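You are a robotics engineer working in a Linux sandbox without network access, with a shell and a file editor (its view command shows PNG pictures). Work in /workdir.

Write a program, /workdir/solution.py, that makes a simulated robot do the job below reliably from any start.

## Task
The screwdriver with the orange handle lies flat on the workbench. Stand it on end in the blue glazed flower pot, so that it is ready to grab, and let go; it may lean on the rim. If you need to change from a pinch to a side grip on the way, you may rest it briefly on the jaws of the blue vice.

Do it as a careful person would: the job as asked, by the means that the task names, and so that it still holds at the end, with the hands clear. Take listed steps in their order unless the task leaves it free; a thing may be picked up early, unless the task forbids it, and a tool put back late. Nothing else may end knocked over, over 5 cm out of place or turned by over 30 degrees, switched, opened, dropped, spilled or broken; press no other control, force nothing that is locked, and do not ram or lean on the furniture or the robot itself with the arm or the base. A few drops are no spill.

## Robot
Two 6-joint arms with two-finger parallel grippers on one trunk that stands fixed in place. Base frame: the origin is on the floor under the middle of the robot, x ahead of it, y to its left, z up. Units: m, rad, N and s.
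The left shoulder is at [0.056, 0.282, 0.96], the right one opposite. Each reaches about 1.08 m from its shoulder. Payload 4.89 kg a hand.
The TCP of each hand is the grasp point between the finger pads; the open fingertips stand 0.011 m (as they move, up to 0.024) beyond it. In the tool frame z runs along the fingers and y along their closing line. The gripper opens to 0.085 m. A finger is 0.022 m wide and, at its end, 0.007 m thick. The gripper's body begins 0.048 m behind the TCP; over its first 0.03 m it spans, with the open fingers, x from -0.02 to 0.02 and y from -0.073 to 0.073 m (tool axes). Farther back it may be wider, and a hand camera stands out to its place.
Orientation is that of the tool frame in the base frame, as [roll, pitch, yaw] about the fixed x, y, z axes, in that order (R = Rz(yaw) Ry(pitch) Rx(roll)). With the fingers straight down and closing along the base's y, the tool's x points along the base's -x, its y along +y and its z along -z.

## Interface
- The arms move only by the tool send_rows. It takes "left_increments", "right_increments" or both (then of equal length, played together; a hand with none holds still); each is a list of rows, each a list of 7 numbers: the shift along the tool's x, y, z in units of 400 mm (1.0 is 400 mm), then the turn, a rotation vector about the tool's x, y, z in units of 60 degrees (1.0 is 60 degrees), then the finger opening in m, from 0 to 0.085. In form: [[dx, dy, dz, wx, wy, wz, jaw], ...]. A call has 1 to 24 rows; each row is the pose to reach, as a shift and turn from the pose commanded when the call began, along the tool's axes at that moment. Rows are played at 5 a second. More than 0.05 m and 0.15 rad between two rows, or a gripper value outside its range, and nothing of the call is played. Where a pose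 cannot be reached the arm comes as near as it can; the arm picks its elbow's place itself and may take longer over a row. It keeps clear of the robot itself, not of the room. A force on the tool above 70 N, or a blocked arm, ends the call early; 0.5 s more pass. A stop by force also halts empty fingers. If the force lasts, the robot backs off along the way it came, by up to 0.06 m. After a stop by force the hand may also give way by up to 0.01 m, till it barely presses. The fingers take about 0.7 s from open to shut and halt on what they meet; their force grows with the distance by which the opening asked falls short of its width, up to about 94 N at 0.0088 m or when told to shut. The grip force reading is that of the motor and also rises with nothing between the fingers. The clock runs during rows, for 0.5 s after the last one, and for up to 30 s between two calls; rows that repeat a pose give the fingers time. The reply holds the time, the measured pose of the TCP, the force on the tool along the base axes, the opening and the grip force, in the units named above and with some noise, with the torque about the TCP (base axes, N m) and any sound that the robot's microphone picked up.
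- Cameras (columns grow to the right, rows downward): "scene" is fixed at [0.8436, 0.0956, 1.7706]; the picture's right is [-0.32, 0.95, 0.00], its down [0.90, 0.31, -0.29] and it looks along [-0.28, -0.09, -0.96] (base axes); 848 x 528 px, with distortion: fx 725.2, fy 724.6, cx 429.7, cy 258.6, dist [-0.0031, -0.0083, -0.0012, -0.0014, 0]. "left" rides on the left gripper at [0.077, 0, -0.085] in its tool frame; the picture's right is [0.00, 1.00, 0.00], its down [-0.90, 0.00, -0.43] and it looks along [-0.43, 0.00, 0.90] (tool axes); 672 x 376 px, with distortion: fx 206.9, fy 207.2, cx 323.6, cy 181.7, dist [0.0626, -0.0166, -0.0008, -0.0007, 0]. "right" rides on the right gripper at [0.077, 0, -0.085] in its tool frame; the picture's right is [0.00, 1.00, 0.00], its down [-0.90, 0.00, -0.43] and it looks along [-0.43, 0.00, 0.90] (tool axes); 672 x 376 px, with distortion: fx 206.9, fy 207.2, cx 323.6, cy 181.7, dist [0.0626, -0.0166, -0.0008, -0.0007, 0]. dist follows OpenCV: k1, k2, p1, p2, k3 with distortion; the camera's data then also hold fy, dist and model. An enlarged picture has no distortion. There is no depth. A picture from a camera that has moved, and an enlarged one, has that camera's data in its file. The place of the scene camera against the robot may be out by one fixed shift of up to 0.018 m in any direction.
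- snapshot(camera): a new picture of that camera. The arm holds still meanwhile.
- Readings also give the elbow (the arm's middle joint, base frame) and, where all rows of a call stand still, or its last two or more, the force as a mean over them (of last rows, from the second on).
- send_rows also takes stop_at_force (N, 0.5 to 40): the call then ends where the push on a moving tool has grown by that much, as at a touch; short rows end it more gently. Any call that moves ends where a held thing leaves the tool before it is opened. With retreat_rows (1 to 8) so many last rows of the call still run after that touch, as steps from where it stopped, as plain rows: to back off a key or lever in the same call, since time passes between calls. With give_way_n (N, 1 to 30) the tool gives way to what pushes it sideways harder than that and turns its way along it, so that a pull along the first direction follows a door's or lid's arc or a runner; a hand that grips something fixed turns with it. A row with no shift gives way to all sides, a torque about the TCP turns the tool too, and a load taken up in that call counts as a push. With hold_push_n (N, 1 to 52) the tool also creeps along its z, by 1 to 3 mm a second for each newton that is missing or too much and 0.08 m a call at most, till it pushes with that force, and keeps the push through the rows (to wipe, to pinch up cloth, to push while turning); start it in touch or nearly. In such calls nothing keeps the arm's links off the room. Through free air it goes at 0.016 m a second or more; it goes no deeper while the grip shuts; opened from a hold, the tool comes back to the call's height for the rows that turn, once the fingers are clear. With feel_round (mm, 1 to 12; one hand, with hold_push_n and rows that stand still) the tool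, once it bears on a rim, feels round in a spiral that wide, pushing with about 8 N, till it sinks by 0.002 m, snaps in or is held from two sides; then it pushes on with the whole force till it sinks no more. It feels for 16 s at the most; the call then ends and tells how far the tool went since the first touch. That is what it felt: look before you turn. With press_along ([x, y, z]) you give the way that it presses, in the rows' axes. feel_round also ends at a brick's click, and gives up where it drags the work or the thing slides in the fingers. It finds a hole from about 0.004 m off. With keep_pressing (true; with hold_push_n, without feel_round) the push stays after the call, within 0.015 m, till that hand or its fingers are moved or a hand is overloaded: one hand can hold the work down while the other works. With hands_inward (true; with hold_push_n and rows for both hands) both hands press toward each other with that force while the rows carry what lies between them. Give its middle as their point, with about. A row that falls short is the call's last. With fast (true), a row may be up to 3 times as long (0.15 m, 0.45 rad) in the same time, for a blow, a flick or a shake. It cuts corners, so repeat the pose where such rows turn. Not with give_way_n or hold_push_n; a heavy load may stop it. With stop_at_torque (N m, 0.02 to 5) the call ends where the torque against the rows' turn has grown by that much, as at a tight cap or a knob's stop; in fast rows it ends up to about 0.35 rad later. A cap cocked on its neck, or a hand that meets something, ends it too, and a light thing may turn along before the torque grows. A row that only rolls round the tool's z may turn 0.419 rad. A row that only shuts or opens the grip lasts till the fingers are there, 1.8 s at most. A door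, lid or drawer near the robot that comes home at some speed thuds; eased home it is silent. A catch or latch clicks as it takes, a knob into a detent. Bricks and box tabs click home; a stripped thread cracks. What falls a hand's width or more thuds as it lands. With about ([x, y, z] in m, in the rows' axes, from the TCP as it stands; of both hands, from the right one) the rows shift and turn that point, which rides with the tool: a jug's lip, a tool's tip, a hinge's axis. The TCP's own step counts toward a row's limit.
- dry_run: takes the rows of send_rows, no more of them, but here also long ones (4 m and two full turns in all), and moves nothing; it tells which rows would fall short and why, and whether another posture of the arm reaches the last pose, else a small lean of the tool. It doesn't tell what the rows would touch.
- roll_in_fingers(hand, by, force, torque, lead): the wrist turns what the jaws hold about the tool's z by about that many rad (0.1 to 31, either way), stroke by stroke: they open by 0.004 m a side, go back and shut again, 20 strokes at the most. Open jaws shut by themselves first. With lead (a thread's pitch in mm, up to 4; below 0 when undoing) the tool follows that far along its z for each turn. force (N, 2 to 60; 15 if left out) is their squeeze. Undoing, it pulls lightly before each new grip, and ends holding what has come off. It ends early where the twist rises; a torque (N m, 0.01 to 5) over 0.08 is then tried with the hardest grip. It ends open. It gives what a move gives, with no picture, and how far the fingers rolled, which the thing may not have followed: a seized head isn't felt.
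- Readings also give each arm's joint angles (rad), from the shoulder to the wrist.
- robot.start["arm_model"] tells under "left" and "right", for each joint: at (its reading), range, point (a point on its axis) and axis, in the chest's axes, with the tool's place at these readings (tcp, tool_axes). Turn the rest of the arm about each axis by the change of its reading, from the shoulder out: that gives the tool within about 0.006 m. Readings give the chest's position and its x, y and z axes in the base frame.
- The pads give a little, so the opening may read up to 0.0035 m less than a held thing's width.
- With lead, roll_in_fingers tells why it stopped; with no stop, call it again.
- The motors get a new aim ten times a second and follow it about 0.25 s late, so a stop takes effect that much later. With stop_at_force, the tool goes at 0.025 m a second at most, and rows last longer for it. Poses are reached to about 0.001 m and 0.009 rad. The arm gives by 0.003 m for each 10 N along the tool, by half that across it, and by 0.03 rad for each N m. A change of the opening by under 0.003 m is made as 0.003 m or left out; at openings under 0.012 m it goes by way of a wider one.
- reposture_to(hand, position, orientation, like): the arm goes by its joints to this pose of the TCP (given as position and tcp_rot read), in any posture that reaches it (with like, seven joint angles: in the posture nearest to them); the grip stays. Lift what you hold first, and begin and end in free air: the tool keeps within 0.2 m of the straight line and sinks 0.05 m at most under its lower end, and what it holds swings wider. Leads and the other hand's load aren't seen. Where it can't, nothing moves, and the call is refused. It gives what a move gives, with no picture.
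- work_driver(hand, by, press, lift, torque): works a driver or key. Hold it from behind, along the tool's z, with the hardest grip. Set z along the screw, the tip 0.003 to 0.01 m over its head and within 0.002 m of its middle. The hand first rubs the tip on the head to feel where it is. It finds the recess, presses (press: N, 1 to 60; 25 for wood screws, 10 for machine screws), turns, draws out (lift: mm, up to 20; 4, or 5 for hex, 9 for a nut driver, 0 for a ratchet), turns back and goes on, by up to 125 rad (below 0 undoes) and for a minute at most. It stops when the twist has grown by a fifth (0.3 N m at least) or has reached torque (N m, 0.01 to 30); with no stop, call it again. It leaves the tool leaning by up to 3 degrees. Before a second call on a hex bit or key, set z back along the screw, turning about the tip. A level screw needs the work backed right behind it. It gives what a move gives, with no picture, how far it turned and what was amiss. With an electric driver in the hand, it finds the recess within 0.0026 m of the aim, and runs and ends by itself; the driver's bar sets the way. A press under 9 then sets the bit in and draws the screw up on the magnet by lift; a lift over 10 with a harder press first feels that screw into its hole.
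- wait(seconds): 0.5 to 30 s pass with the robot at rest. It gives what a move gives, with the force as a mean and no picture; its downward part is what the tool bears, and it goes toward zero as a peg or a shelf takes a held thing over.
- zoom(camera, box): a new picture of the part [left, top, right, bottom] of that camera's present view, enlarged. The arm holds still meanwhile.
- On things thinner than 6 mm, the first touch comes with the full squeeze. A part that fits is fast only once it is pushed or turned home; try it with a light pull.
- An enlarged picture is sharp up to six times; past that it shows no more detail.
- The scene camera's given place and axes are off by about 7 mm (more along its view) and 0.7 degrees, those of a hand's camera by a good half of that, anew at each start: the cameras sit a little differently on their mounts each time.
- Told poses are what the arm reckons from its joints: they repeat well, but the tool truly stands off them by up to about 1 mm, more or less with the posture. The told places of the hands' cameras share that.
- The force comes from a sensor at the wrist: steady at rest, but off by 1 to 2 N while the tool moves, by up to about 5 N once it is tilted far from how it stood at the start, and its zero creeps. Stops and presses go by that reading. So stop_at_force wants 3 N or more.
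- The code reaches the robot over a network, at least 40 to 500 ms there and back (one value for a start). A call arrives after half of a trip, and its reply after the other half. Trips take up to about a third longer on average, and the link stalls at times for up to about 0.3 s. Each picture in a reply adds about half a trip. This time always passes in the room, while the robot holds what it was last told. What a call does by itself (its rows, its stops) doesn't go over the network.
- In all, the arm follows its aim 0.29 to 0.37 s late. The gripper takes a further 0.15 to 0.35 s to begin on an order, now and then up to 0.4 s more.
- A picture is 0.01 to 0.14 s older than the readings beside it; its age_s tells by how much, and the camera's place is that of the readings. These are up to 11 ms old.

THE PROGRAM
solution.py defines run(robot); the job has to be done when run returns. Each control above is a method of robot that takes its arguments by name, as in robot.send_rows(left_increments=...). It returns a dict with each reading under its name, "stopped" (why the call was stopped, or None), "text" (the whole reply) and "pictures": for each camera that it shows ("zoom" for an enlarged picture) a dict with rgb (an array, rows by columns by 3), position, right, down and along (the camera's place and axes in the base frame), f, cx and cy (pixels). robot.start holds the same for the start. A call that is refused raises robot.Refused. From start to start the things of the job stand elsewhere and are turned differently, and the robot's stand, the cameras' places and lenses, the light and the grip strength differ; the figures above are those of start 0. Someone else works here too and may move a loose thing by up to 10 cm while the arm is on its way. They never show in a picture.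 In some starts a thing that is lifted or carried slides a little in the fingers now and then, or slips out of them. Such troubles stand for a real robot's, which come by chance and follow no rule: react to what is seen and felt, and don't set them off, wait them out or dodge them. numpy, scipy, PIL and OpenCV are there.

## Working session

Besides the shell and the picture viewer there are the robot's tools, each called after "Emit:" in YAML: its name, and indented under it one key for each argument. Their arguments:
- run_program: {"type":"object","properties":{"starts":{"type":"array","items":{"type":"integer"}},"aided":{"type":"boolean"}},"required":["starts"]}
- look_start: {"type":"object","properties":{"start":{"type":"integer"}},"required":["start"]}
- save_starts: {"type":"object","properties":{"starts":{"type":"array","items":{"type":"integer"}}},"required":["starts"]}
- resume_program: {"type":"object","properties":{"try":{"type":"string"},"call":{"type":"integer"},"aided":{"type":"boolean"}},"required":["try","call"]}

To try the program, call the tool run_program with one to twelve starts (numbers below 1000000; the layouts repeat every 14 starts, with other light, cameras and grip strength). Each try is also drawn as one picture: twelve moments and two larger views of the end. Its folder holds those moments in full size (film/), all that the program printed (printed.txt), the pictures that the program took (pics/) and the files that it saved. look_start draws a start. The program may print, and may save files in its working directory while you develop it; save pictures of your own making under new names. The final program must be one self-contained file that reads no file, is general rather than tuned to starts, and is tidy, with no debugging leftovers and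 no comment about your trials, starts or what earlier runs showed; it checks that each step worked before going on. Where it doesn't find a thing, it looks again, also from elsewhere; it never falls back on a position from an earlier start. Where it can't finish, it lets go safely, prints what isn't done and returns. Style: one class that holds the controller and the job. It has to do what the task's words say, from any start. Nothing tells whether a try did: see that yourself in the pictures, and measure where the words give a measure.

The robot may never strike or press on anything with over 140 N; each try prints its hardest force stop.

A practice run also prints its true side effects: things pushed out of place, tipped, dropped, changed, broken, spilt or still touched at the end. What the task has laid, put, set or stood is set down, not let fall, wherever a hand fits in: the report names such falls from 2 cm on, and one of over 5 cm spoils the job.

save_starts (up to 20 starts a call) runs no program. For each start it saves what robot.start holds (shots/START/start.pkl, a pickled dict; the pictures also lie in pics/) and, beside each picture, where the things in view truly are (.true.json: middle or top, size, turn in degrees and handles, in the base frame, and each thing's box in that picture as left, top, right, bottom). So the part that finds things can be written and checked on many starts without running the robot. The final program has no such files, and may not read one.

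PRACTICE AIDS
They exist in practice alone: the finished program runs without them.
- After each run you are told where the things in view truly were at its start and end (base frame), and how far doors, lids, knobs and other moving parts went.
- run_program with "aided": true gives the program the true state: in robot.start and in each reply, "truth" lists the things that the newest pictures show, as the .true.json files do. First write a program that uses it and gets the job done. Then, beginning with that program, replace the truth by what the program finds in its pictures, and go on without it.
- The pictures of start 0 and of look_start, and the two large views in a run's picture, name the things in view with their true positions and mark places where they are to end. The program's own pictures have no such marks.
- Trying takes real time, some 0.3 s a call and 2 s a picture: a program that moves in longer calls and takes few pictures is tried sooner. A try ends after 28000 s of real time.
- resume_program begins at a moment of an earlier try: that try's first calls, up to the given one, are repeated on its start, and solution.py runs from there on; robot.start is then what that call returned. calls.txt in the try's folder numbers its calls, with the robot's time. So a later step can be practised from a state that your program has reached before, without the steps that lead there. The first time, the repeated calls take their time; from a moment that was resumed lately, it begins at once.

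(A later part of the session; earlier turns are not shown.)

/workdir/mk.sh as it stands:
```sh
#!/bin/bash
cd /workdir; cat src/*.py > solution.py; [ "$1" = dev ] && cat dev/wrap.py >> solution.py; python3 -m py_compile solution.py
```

Emit:
run_program:
  starts: [80,84,85]
  aided: true

```text
start 80: the program ran to its end; ended at 105 s after 61 calls; force stops 0; side effects: none; picture: runs/030_start80/film.png
truly, at the start (base frame, m): cross screwdriver middle [0.926, -0.008, 0.902], turned -68.0 degrees; blue pot top [0.77, -0.011, 0.892], turned 129.0 degrees; spanner middle [0.807, 0.25, 0.891], turned 6.0 degrees; glazed flower pot middle [0.77, -0.011, 0.932], turned 129.0 degrees; bench vice handle middle [0.724, -0.352, 0.942], turned to 0.0 degrees (shut 0.0, open 360.0); bench vice jaw middle [0.774, -0.346, 0.968], slid to 0.0 (shut -0.02, open 0.052)
truly, at the end (base frame, m): cross screwdriver middle [0.787, -0.029, 0.97], turned 134.0 degrees; blue pot top [0.77, -0.011, 0.892], turned 130.0 degrees; bench vice handle middle [0.724, -0.352, 0.942], turned to 0.0 degrees (shut 0.0, open 360.0); bench vice jaw middle [0.774, -0.346, 0.968], slid to 0.0 (shut -0.02, open 0.052)
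truly, parts that move: bench vice handle turns from 0 (shut) to 360 (open) degrees: 0 at the start, 0 to 0 on the way, 0 at the end; bench vice jaw slides from -20 (shut) to 52 (open) mm: 0 at the start, 0 to 0 on the way, 0 at the end; garden pressure sprayer relief button slides from 0 (shut) to 6 (open) mm: -0 at the start, -0 to -0 on the way, -0 at the end
The screwdriver stands in the pot.

start 84: the program ran to its end; ended at 120 s after 79 calls; force stops 0; side effects: none; picture: runs/030_start84/film.png
truly, at the start (base frame, m): cross screwdriver middle [0.8, -0.149, 0.898], turned -84.0 degrees; blue pot top [0.745, 0.193, 0.888], turned 5.0 degrees; bench vice jaw middle [0.747, -0.41, 0.964], slid to 0.0 (shut -0.02, open 0.052); bench vice handle middle [0.697, -0.414, 0.938], turned to 0.0 degrees (shut 0.0, open 360.0); glazed flower pot middle [0.745, 0.193, 0.931], turned 5.0 degrees; spanner middle [0.787, 0.407, 0.887], turned 4.0 degrees
truly, at the end (base frame, m): cross screwdriver middle [0.77, 0.179, 0.969], turned 136.0 degrees; blue pot top [0.746, 0.193, 0.888], turned 5.0 degrees; bench vice handle middle [0.697, -0.414, 0.938], turned to 0.0 degrees (shut 0.0, open 360.0); bench vice jaw middle [0.747, -0.41, 0.964], slid to 0.0 (shut -0.02, open 0.052)
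truly, parts that move: bench vice jaw slides from -20 (shut) to 52 (open) mm: 0 at the start, 0 to 0 on the way, 0 at the end; bench vice handle turns from 0 (shut) to 360 (open) degrees: 0 at the start, 0 to 0 on the way, 0 at the end; garden pressure sprayer relief button slides from 0 (shut) to 6 (open) mm: -0 at the start, -0 to -0 on the way, -0 at the end; ultrasonic cleaner switch turns from 0 (shut) to 50 (open) degrees: -0 at the start, -0 to -0 on the way, -0 at the end
Trying again: the fingers did not shut on the screwdriver.
The screwdriver stands in the pot.

start 85: the program ran to its end; ended at 144 s after 77 calls; force stops 0; side effects: none; picture: runs/030_start85/film.png
truly, at the start (base frame, m): cross screwdriver middle [0.903, -0.301, 0.896], turned -14.0 degrees; blue pot top [0.799, -0.056, 0.886], turned -15.0 degrees; bench vice handle middle [0.722, -0.448, 0.936], turned to 0.0 degrees (shut 0.0, open 360.0); bench vice jaw middle [0.771, -0.448, 0.962], slid to 0.0 (shut -0.02, open 0.052); glazed flower pot middle [0.799, -0.056, 0.925], turned -15.0 degrees
truly, at the end (base frame, m): cross screwdriver middle [0.823, -0.057, 0.964], turned -179.0 degrees; blue pot top [0.799, -0.056, 0.886], turned -15.0 degrees; bench vice handle middle [0.722, -0.448, 0.936], turned to 0.0 degrees (shut 0.0, open 360.0); bench vice jaw middle [0.771, -0.448, 0.962], slid to 0.0 (shut -0.02, open 0.052)
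truly, parts that move: bench vice handle turns from 0 (shut) to 360 (open) degrees: 0 at the start, 0 to 0 on the way, 0 at the end; bench vice jaw slides from -20 (shut) to 52 (open) mm: 0 at the start, 0 to 0 on the way, 0 at the end; garden pressure sprayer relief button slides from 0 (shut) to 6 (open) mm: -0 at the start, -0 to -0 on the way, -0 at the end; garden pressure sprayer pump handle slides from 0 (shut) to 140 (open) mm: -0 at the start, -0 to -0 on the way, -0 at the end
Trying again: the fingers did not shut on the screwdriver.
The screwdriver stands in the pot.
```

```bash
cd /workdir && ls runs | tr '\n' ' '; echo; for d in $(ls -d runs/00* runs/010* runs/011* | sort -V); do echo "$d: $(cat $d/log.txt $d/printed.txt 2>/dev/null | grep -E 'SEAT|END|tilt' | tail -3 | cut -c1-110 | tr '\n' ';')"; done; head -30 dev/exp2.py
```

```text
002_start0 003_start1 003_start11 003_start12 004_start12 005_start12 006_start12 009_start0 009_start1 009_start11 009_start12 010_start0 010_start1 010_start11 010_start12 010_start2 010_start3 011_start0 011_start1 011_start11 011_start12 011_start2 011_start3 011_start4 011_start5 011_start6 011_start7 011_start8 011_start9 012_start10 012_start13 012_start14 012_start15 012_start16 012_start17 012_start18 012_start19 012_start20 012_start21 012_start22 012_start23 013_start15 014_start13 015_start23 016_start13 017_start24 017_start25 017_start26 017_start27 017_start28 017_start29 017_start30 017_start31 017_start32 017_start33 017_start34 017_start35 018_start27 019_start13 020_start23 021_start36 021_start37 021_start38 021_start39 021_start40 021_start41 021_start42 021_start43 021_start44 021_start45 021_start46 021_start47 022_start100 022_start101 022_start102 022_start103 022_start104 022_start105 022_start106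 022_start107 022_start108 022_start109 022_start110 022_start111 023_start48 023_start49 023_start50 023_start51 023_start52 023_start53 023_start54 023_start56 023_start57 023_start58 023_start59 023_start60 024_start61 024_start62 024_start63 024_start64 024_start65 024_start66 024_start67 024_start68 024_start70 024_start71 024_start73 024_start74 025_start65 026_start15 027_start15 028_start15 029_start75 029_start76 029_start78 029_start79 029_start80 029_start83 030_start80 030_start84 030_start85 
runs/002_start0: {'cross screwdriver': {'name': 'cross screwdriver', 'centre': [0.8, -0.149, 0.898], 'size': [0.204, 0.034, 0.0;{'stopped': None, 'text': 'left hand would fall short: row 1 (row 1: joint 3 at its end (1 is at the shoulder);
runs/003_start1: {'name': 'cross screwdriver', 'centre': [0.924, -0.226, 0.896], 'size': [0.189, 0.031, 0.028], 'yaw': -10.0, ';{'name': 'cross screwdriver', 'centre': [0.924, -0.226, 0.896], 'size': [0.189, 0.031, 0.028], 'yaw': -10.0, ';{'name': 'cross screwdriver', 'centre': [0.924, -0.226, 0.896], 'size': [0.189, 0.031, 0.028], 'yaw': -10.0, ';
runs/003_start11: {'name': 'cross screwdriver', 'centre': [0.904, -0.063, 0.886], 'size': [0.194, 0.032, 0.029], 'yaw': 60.0, 't;{'name': 'cross screwdriver', 'centre': [0.904, -0.063, 0.886], 'size': [0.194, 0.032, 0.029], 'yaw': 60.0, 't;{'name': 'cross screwdriver', 'centre': [0.904, -0.063, 0.886], 'size': [0.194, 0.032, 0.029], 'yaw': 60.0, 't;
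runs/003_start12: {'name': 'cross screwdriver', 'centre': [0.811, 0.131, 0.958], 'size': [0.207, 0.034, 0.031], 'yaw': 38.0, 'ti;{'name': 'cross screwdriver', 'centre': [0.811, 0.131, 0.958], 'size': [0.207, 0.034, 0.031], 'yaw': 38.0, 'ti;{'name': 'cross screwdriver', 'centre': [0.811, 0.131, 0.958], 'size': [0.207, 0.034, 0.031], 'yaw': 38.0, 'ti;
runs/004_start12: 
runs/005_start12: 
runs/006_start12: 
runs/009_start0: END lean 90 tip [  65.7 -443.4   15. ];
runs/009_start1: END lean 90 tip [ 195.7 -267.9   15. ];
runs/009_start11: END lean 90 tip [ 123.8 -238.6   15. ];
runs/009_start12: END lean 90 tip [ -85.5 -108.8   16. ];
runs/010_start0: END lean 42 tip [-40.4 -10.9  12.7];
runs/010_start1: END lean 26 tip [ 13.5 -11.8  36.7];
runs/010_start2: END lean 31 tip [ 5.4  5.8 44.9];
runs/010_start3: END lean 43 tip [-39.1 -10.4  11.7];
runs/010_start11: END lean 40 tip [-20.7  32.1  10.2];
runs/010_start12: END lean 39 tip [11.5 36.4 11. ];
runs/011_start0: SEAT lean 34 tip [-24.1 -12.6  11.9];END lean 41 tip [-35.4 -20.1  12.9];
runs/011_start1: SEAT lean 35 tip [-23.4   7.6  11.4];END lean 43 tip [-39.7   5.1  12.8];
runs/011_start2: SEAT lean 37 tip [28.6  5.6  8.6];END lean 37 tip [30.6  4.8  5.6];
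runs/011_start3: SEAT lean 23 tip [1.4 1.  1.2];END lean 35 tip [-25.   -3.5  -0. ];
runs/011_start4: SEAT lean 27 tip [-6.3  3.9  4.7];END lean 35 tip [-11.7  21.6   2.9];
runs/011_start5: SEAT lean 36 tip [-24.8 -10.7  11.8];END lean 43 tip [-33.1 -24.9  13.7];
runs/011_start6: SEAT lean 90 tip [ 142.2 -380.6   16. ];END lean 90 tip [ 142.2 -380.6   16. ];
runs/011_start7: SEAT lean 35 tip [21.8 15.2  9.3];END lean 40 tip [26.8 24.6 11.3];
runs/011_start8: END lean 90 tip [ 181.3 -100.8   15. ];
runs/011_start9: SEAT lean 35 tip [-1.  28.2  7.3];END lean 41 tip [-6.4 38.2 10. ];
runs/011_start11: SEAT lean 37 tip [ 20.9 -23.5   9.4];END lean 38 tip [ 22.  -26.6   8.8];
runs/011_start12: SEAT lean 36 tip [ 15.5 -28.5  10.1];END lean 39 tip [ 21.5 -33.3  10.4];
def run(robot):
    D=Dev(robot); h='right'; D.jaw[h]=0.0; D.show=lambda *a:None
    def state(tag,cam='scene'):
        T=D.snap(cam); sd=T['cross screwdriver']; c=np.array(T['blue pot']['top'])
        a=unit(np.array(sd['handles'][0])-sd['centre']); tip=np.array(sd['centre'])-a*sd['size'][0]/2
        print(tag,D.r['time_s'],'lean %.0f az %.0f'%(np.degrees(np.arccos(a[2])),np.degrees(np.arctan2(a[1],a[0]))),'tip',np.round((tip-c)*1000),sd['centre'],sd['handles'],sd['tilt'],sd['foot_top_z'],c,D.r[h+'_contact_force'])
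        return tip,c
    tip,c=state('begin')
    p,R=pose(D.r,h); tipT=R.T@(tip-p)
    f=unit(R[:,2]*[1,1,0]); d=rot(UP,np.radians(AZ))@f
    R1=rot(np.cross(UP,d),np.radians(LEAN))@R
    t=c-d*OFF
    D.move(h,t+[0,0,0.008]-R1@tipT,R1,step=0.01,turn=0.06)
    D.move(h,t-[0,0,0.012]-R1@tipT,R1,step=0.001,stop_at_force=3); state('down',h)
    p2,R2=pose(D.r,h)
    D.grip(h,0.038,2); state('eased',h)
    D.grip(h,0.07,10); state('open',h)
    D.move(h,p2-R2[:,2]*0.08+[0,0,0.02],R2); state('away',h)
    for i in range(2):
        D.r=robot.wait(seconds=20); state('wait')
```

```bash
cd /workdir && ./mk.sh && python3 - <<'E'
import ast,re
s=open('solution.py').read(); t=ast.parse(s)
names=set()
for n in ast.walk(t):
    if isinstance(n,(ast.FunctionDef,)): names.add(n.name)
    if isinstance(n,ast.Name) and isinstance(n.ctx,ast.Store) and n.id.isupper(): names.add(n.id)
    if isinstance(n,ast.alias): names.add(n.asname or n.name)
    if isinstance(n,ast.Attribute) and isinstance(n.ctx,ast.Store): names.add(n.attr)
print([n for n in names if len(re.findall(r'\b'+n+r'\b',s))<2])
for f in ast.walk(t):
    if isinstance(f,ast.FunctionDef):
        st={n.id for n in ast.walk(f) if isinstance(n,ast.Name) and isinstance(n.ctx,ast.Store)}|{a.arg for a in f.args.args}
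        ld={n.id for n in ast.walk(f) if isinstance(n,ast.Name) and isinstance(n.ctx,ast.Load)}
        if st-ld-{'_'}: print(f.name,st-ld)
print([n.name for n in t.body if isinstance(n,ast.ClassDef)], len(s.split('\n')))
E
grep -nE "open\(|pickle|truth|debug|TODO" solution.py
```

```text
['__init__']
['ScrewdriverJob'] 1139
```

Emit:
run_program:
  starts: [112,113,114,115,116,117,118,119,120,121,122,123]

```text
start 112: the program ran to its end; ended at 137 s after 87 calls; force stops 0; side effects: none; picture: runs/031_start112/film.png
truly, at the start (base frame, m): cross screwdriver middle [0.8, -0.148, 0.898], turned -84.0 degrees; blue pot top [0.745, 0.193, 0.888], turned 5.0 degrees; bench vice handle middle [0.698, -0.414, 0.938], turned to 0.0 degrees (shut 0.0, open 360.0); bench vice jaw middle [0.747, -0.41, 0.964], slid to 0.0 (shut -0.02, open 0.052); glazed flower pot middle [0.745, 0.193, 0.931], turned 5.0 degrees
truly, at the end (base frame, m): cross screwdriver middle [0.772, 0.195, 0.971], turned 180.0 degrees; blue pot top [0.746, 0.193, 0.888], turned 5.0 degrees; bench vice handle middle [0.698, -0.414, 0.938], turned to 0.0 degrees (shut 0.0, open 360.0); bench vice jaw middle [0.747, -0.41, 0.964], slid to 0.0 (shut -0.02, open 0.052)
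truly, parts that move: bench vice handle turns from 0 (shut) to 360 (open) degrees: 0 at the start, 0 to 0 on the way, 0 at the end; bench vice jaw slides from -20 (shut) to 52 (open) mm: 0 at the start, 0 to 0 on the way, 0 at the end; ultrasonic cleaner switch turns from 0 (shut) to 50 (open) degrees: -0 at the start, -0 to -0 on the way, -0 at the end
Trying again: the screwdriver is no longer under the hand.
Trying again: the screwdriver slipped out of the fingers.
Trying again: the screwdriver slipped out of the fingers.
The screwdriver stands in the pot.

start 113: the program ran to its end; ended at 75 s after 37 calls; force stops 0; side effects: none; picture: runs/031_start113/film.png
truly, at the start (base frame, m): cross screwdriver middle [0.903, -0.301, 0.896], turned -14.0 degrees; blue pot top [0.799, -0.056, 0.886], turned -15.0 degrees; bench vice handle middle [0.722, -0.448, 0.936], turned to 0.0 degrees (shut 0.0, open 360.0); bench vice jaw middle [0.772, -0.448, 0.962], slid to 0.0 (shut -0.02, open 0.052); glazed flower pot middle [0.799, -0.056, 0.925], turned -15.0 degrees
truly, at the end (base frame, m): cross screwdriver middle [0.817, -0.073, 0.964], turned 137.0 degrees; blue pot top [0.799, -0.056, 0.886], turned -14.0 degrees; bench vice handle middle [0.722, -0.448, 0.936], turned to 0.0 degrees (shut 0.0, open 360.0); bench vice jaw middle [0.772, -0.448, 0.962], slid to 0.0 (shut -0.02, open 0.052)
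truly, parts that move: bench vice handle turns from 0 (shut) to 360 (open) degrees: 0 at the start, 0 to 0 on the way, 0 at the end; bench vice jaw slides from -20 (shut) to 52 (open) mm: 0 at the start, 0 to 0 on the way, 0 at the end; garden pressure sprayer relief button slides from 0 (shut) to 6 (open) mm: -0 at the start, -0 to -0 on the way, -0 at the end
The screwdriver stands in the pot.

start 114: the program ran to its end; ended at 57 s after 38 calls; force stops 0; side effects: none; picture: runs/031_start114/film.png
truly, at the start (base frame, m): cross screwdriver middle [0.853, -0.215, 0.891], turned 13.0 degrees; blue pot top [0.967, 0.196, 0.881], turned -20.0 degrees; bench vice handle middle [0.689, -0.509, 0.932], turned to 0.0 degrees (shut 0.0, open 360.0); bench vice jaw middle [0.739, -0.514, 0.957], slid to 0.0 (shut -0.02, open 0.052)
truly, at the end (base frame, m): cross screwdriver middle [0.979, 0.217, 0.96], turned -127.0 degrees; blue pot top [0.967, 0.196, 0.881], turned -20.0 degrees; bench vice handle middle [0.689, -0.509, 0.932], turned to 0.0 degrees (shut 0.0, open 360.0); bench vice jaw middle [0.739, -0.514, 0.957], slid to 0.0 (shut -0.02, open 0.052)
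truly, parts that move: bench vice handle turns from 0 (shut) to 360 (open) degrees: 0 at the start, 0 to 0 on the way, 0 at the end; bench vice jaw slides from -20 (shut) to 52 (open) mm: 0 at the start, 0 to 0 on the way, 0 at the end; ultrasonic cleaner switch turns from 0 (shut) to 50 (open) degrees: -0 at the start, -0 to -0 on the way, -0 at the end; ultrasonic cleaner lid turns from 0 (shut) to 95 (open) degrees: -0 at the start, -0 to -0 on the way, -0 at the end; label printer switch turns from 0 (shut) to 50 (open) degrees: -0 at the start, -0 to -0 on the way, -0 at the end
The screwdriver stands in the pot.

start 115: the program ran to its end; ended at 63 s after 35 calls; force stops 0; side effects: none; picture: runs/031_start115/film.png
truly, at the start (base frame, m): cross screwdriver middle [0.745, -0.09, 0.901], turned -93.0 degrees; blue pot top [0.79, 0.108, 0.891], turned 51.0 degrees; glazed flower pot middle [0.79, 0.108, 0.931], turned 51.0 degrees; bench vice handle middle [0.65, -0.5, 0.942], turned to 0.0 degrees (shut 0.0, open 360.0); bench vice jaw middle [0.7, -0.504, 0.967], slid to 0.0 (shut -0.02, open 0.052); spanner middle [0.856, 0.31, 0.89], turned -4.0 degrees
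truly, at the end (base frame, m): cross screwdriver middle [0.815, 0.109, 0.968], turned -178.0 degrees; blue pot top [0.79, 0.108, 0.891], turned 50.0 degrees; bench vice handle middle [0.65, -0.5, 0.942], turned to 0.0 degrees (shut 0.0, open 360.0); bench vice jaw middle [0.7, -0.504, 0.967], slid to 0.0 (shut -0.02, open 0.052)
truly, parts that move: bench vice handle turns from 0 (shut) to 360 (open) degrees: 0 at the start, 0 to 0 on the way, 0 at the end; bench vice jaw slides from -20 (shut) to 52 (open) mm: 0 at the start, 0 to 0 on the way, 0 at the end; ultrasonic cleaner switch turns from 0 (shut) to 50 (open) degrees: -0 at the start, -0 to -0 on the way, -0 at the end
The screwdriver stands in the pot.

start 116: the program ran to its end; ended at 64 s after 36 calls; force stops 0; side effects: none; picture: runs/031_start116/film.png
truly, at the start (base frame, m): cross screwdriver middle [0.798, -0.151, 0.902], turned -13.0 degrees; blue pot top [0.839, -0.039, 0.893], turned -9.0 degrees; bench vice handle middle [0.628, -0.505, 0.943], turned to 0.0 degrees (shut 0.0, open 360.0); bench vice jaw middle [0.677, -0.51, 0.969], slid to 0.0 (shut -0.02, open 0.052); spanner middle [0.84, 0.114, 0.892], turned -6.0 degrees; glazed flower pot middle [0.839, -0.039, 0.932], turned -9.0 degrees
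truly, at the end (base frame, m): cross screwdriver middle [0.858, -0.053, 0.97], turned 136.0 degrees; blue pot top [0.839, -0.039, 0.893], turned -9.0 degrees; bench vice jaw middle [0.677, -0.51, 0.969], slid to 0.0 (shut -0.02, open 0.052); bench vice handle middle [0.628, -0.505, 0.943], turned to 0.0 degrees (shut 0.0, open 360.0)
truly, parts that move: bench vice handle turns from 0 (shut) to 360 (open) degrees: 0 at the start, 0 to 0 on the way, 0 at the end; bench vice jaw slides from -20 (shut) to 52 (open) mm: 0 at the start, 0 to 0 on the way, 0 at the end; ultrasonic cleaner switch turns from 0 (shut) to 50 (open) degrees: -0 at the start, -0 to -0 on the way, -0 at the end
The screwdriver stands in the pot.

start 117: the program ran to its end; ended at 94 s after 47 calls; force stops 0; side effects: none; picture: runs/031_start117/film.png
truly, at the start (base frame, m): cross screwdriver middle [0.904, -0.31, 0.902], turned -61.0 degrees; blue pot top [0.829, -0.115, 0.892], turned -139.0 degrees; bench vice handle middle [0.703, -0.461, 0.942], turned to 0.0 degrees (shut 0.0, open 360.0); bench vice jaw middle [0.752, -0.466, 0.968], slid to 0.0 (shut -0.02, open 0.052)
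truly, at the end (base frame, m): cross screwdriver middle [0.847, -0.132, 0.971], turned 137.0 degrees; blue pot top [0.829, -0.115, 0.892], turned -138.0 degrees; bench vice handle middle [0.703, -0.461, 0.942], turned to 0.0 degrees (shut 0.0, open 360.0); bench vice jaw middle [0.752, -0.466, 0.968], slid to 0.0 (shut -0.02, open 0.052)
truly, parts that move: bench vice handle turns from 0 (shut) to 360 (open) degrees: 0 at the start, 0 to 0 on the way, 0 at the end; bench vice jaw slides from -20 (shut) to 52 (open) mm: 0 at the start, 0 to 0 on the way, 0 at the end
Trying again: the screwdriver is no longer under the hand.
The screwdriver stands in the pot.

start 118: the program ran to its end; ended at 136 s after 80 calls; force stops 0; side effects: none; picture: runs/031_start118/film.png
truly, at the start (base frame, m): cross screwdriver middle [0.903, -0.103, 0.892], turned 94.0 degrees; blue pot top [0.756, 0.337, 0.882], turned 15.0 degrees; glazed flower pot middle [0.756, 0.337, 0.923], turned 15.0 degrees; spanner middle [0.831, 0.453, 0.881], turned 4.0 degrees; bench vice handle middle [0.732, -0.363, 0.933], turned to 0.0 degrees (shut 0.0, open 360.0)
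truly, at the end (base frame, m): cross screwdriver middle [0.781, 0.319, 0.957], turned 147.0 degrees; blue pot top [0.756, 0.337, 0.882], turned 15.0 degrees; bench vice handle middle [0.732, -0.363, 0.933], turned to 0.0 degrees (shut 0.0, open 360.0); bench vice jaw middle [0.781, -0.359, 0.958], slid to 0.0 (shut -0.02, open 0.052); glazed flower pot middle [0.756, 0.337, 0.923], turned 15.0 degrees
truly, parts that move: bench vice handle turns from 0 (shut) to 360 (open) degrees: 0 at the start, 0 to 0 on the way, 0 at the end; bench vice jaw slides from -20 (shut) to 52 (open) mm: 0 at the start, 0 to 0 on the way, 0 at the end; garden pressure sprayer relief button slides from 0 (shut) to 6 (open) mm: -0 at the start, -0 to -0 on the way, -0 at the end; ultrasonic cleaner switch turns from 0 (shut) to 50 (open) degrees: -0 at the start, -0 to -0 on the way, -0 at the end
Trying again: the screwdriver slipped out of the fingers.
Trying again: the screwdriver slipped out of the fingers.
The screwdriver stands in the pot.

start 119: the program ran to its end; ended at 127 s after 75 calls; force stops 0; side effects: none; picture: runs/031_start119/film.png
truly, at the start (base frame, m): cross screwdriver middle [0.926, -0.115, 0.891], turned 15.0 degrees; blue pot top [0.912, 0.172, 0.881], turned 110.0 degrees; bench vice handle middle [0.771, -0.337, 0.931], turned to 0.0 degrees (shut 0.0, open 360.0); bench vice jaw middle [0.821, -0.333, 0.957], slid to 0.0 (shut -0.02, open 0.052)
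truly, at the end (base frame, m): cross screwdriver middle [0.929, 0.189, 0.96], turned -138.0 degrees; blue pot top [0.912, 0.173, 0.881], turned 110.0 degrees; bench vice handle middle [0.771, -0.337, 0.931], turned to 0.0 degrees (shut 0.0, open 360.0); bench vice jaw middle [0.821, -0.333, 0.957], slid to 0.0 (shut -0.02, open 0.052)
truly, parts that move: bench vice handle turns from 0 (shut) to 360 (open) degrees: 0 at the start, 0 to 0 on the way, 0 at the end; bench vice jaw slides from -20 (shut) to 52 (open) mm: 0 at the start, 0 to 0 on the way, 0 at the end; garden pressure sprayer relief button slides from 0 (shut) to 6 (open) mm: -0 at the start, -0 to -0 on the way, -0 at the end; ultrasonic cleaner switch turns from 0 (shut) to 50 (open) degrees: -0 at the start, -0 to -0 on the way, -0 at the end
Trying again: the screwdriver slipped out of the fingers.
Trying again: the screwdriver slipped out of the fingers.
The screwdriver stands in the pot.

start 120: the program ran to its end; ended at 61 s after 36 calls; force stops 0; side effects: none; picture: runs/031_start120/film.png
truly, at the start (base frame, m): cross screwdriver middle [0.793, 0.139, 0.894], turned -27.0 degrees; blue pot top [0.748, 0.308, 0.884], turned 175.0 degrees; glazed flower pot middle [0.748, 0.308, 0.926], turned 175.0 degrees; spanner middle [0.808, 0.44, 0.883], turned 6.0 degrees
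truly, at the end (base frame, m): cross screwdriver middle [0.775, 0.306, 0.967], turned -179.0 degrees; blue pot top [0.748, 0.308, 0.884], turned 175.0 degrees; bench vice handle middle [0.743, -0.35, 0.934], turned to 0.0 degrees (shut 0.0, open 360.0); bench vice jaw middle [0.793, -0.345, 0.96], slid to 0.0 (shut -0.02, open 0.052); glazed flower pot middle [0.748, 0.308, 0.926], turned 175.0 degrees
truly, parts that move: bench vice handle turns from 0 (shut) to 360 (open) degrees: 0 at the start, 0 to 0 on the way, 0 at the end; bench vice jaw slides from -20 (shut) to 52 (open) mm: 0 at the start, 0 to 0 on the way, 0 at the end; ultrasonic cleaner switch turns from 0 (shut) to 50 (open) degrees: -0 at the start, -0 to -0 on the way, -0 at the end
The screwdriver stands in the pot.

start 121: the program ran to its end; ended at 64 s after 40 calls; force stops 0; side effects: none; picture: runs/031_start121/film.png
truly, at the start (base frame, m): cross screwdriver middle [0.859, -0.339, 0.904], turned 0.0 degrees; blue pot top [0.906, 0.065, 0.894], turned 83.0 degrees; bench vice handle middle [0.717, -0.481, 0.944], turned to 0.0 degrees (shut 0.0, open 360.0); bench vice jaw middle [0.766, -0.482, 0.97], slid to 0.0 (shut -0.02, open 0.052)
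truly, at the end (base frame, m): cross screwdriver middle [0.922, 0.045, 0.973], turned 127.0 degrees; blue pot top [0.906, 0.065, 0.894], turned 83.0 degrees; bench vice handle middle [0.717, -0.481, 0.944], turned to 0.0 degrees (shut 0.0, open 360.0); bench vice jaw middle [0.766, -0.482, 0.97], slid to 0.0 (shut -0.02, open 0.052)
truly, parts that move: bench vice handle turns from 0 (shut) to 360 (open) degrees: 0 at the start, 0 to 0 on the way, 0 at the end; bench vice jaw slides from -20 (shut) to 52 (open) mm: 0 at the start, 0 to 0 on the way, 0 at the end; ultrasonic cleaner switch turns from 0 (shut) to 50 (open) degrees: -0 at the start, -0 to -0 on the way, -0 at the end
The screwdriver stands in the pot.

start 122: the program ran to its end; ended at 62 s after 35 calls; force stops 0; side effects: none; picture: runs/031_start122/film.png
truly, at the start (base frame, m): cross screwdriver middle [0.926, -0.008, 0.902], turned -68.0 degrees; blue pot top [0.77, -0.011, 0.892], turned 129.0 degrees; bench vice handle middle [0.724, -0.352, 0.942], turned to 0.0 degrees (shut 0.0, open 360.0); bench vice jaw middle [0.774, -0.346, 0.968], slid to 0.0 (shut -0.02, open 0.052); glazed flower pot middle [0.77, -0.011, 0.932], turned 129.0 degrees; spanner middle [0.807, 0.25, 0.891], turned 6.0 degrees
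truly, at the end (base frame, m): cross screwdriver middle [0.788, 0.005, 0.971], turned -137.0 degrees; blue pot top [0.77, -0.012, 0.892], turned 130.0 degrees; bench vice handle middle [0.724, -0.352, 0.942], turned to 0.0 degrees (shut 0.0, open 360.0); bench vice jaw middle [0.774, -0.346, 0.968], slid to 0.0 (shut -0.02, open 0.052)
truly, parts that move: bench vice handle turns from 0 (shut) to 360 (open) degrees: 0 at the start, 0 to 0 on the way, 0 at the end; bench vice jaw slides from -20 (shut) to 52 (open) mm: 0 at the start, 0 to 0 on the way, 0 at the end; ultrasonic cleaner switch turns from 0 (shut) to 50 (open) degrees: -0 at the start, -0 to -0 on the way, -0 at the end
The screwdriver stands in the pot.

start 123: the program ran to its end; ended at 60 s after 37 calls; force stops 0; side effects: none; picture: runs/031_start123/film.png
truly, at the start (base frame, m): cross screwdriver middle [0.913, -0.145, 0.886], turned 57.0 degrees; blue pot top [0.842, 0.175, 0.876], turned 102.0 degrees; glazed flower pot middle [0.842, 0.175, 0.916], turned 102.0 degrees; spanner middle [0.903, 0.296, 0.875], turned -5.0 degrees; bench vice handle middle [0.686, -0.485, 0.926], turned to 0.0 degrees (shut 0.0, open 360.0); bench vice jaw middle [0.736, -0.489, 0.952], slid to 0.0 (shut -0.02, open 0.052)
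truly, at the end (base frame, m): cross screwdriver middle [0.861, 0.158, 0.956], turned 140.0 degrees; blue pot top [0.843, 0.175, 0.876], turned 102.0 degrees; bench vice handle middle [0.686, -0.485, 0.926], turned to 0.0 degrees (shut 0.0, open 360.0); bench vice jaw middle [0.736, -0.489, 0.952], slid to 0.0 (shut -0.02, open 0.052)
truly, parts that move: bench vice handle turns from 0 (shut) to 360 (open) degrees: 0 at the start, 0 to 0 on the way, 0 at the end; bench vice jaw slides from -20 (shut) to 52 (open) mm: 0 at the start, 0 to 0 on the way, 0 at the end
The screwdriver stands in the pot.
```

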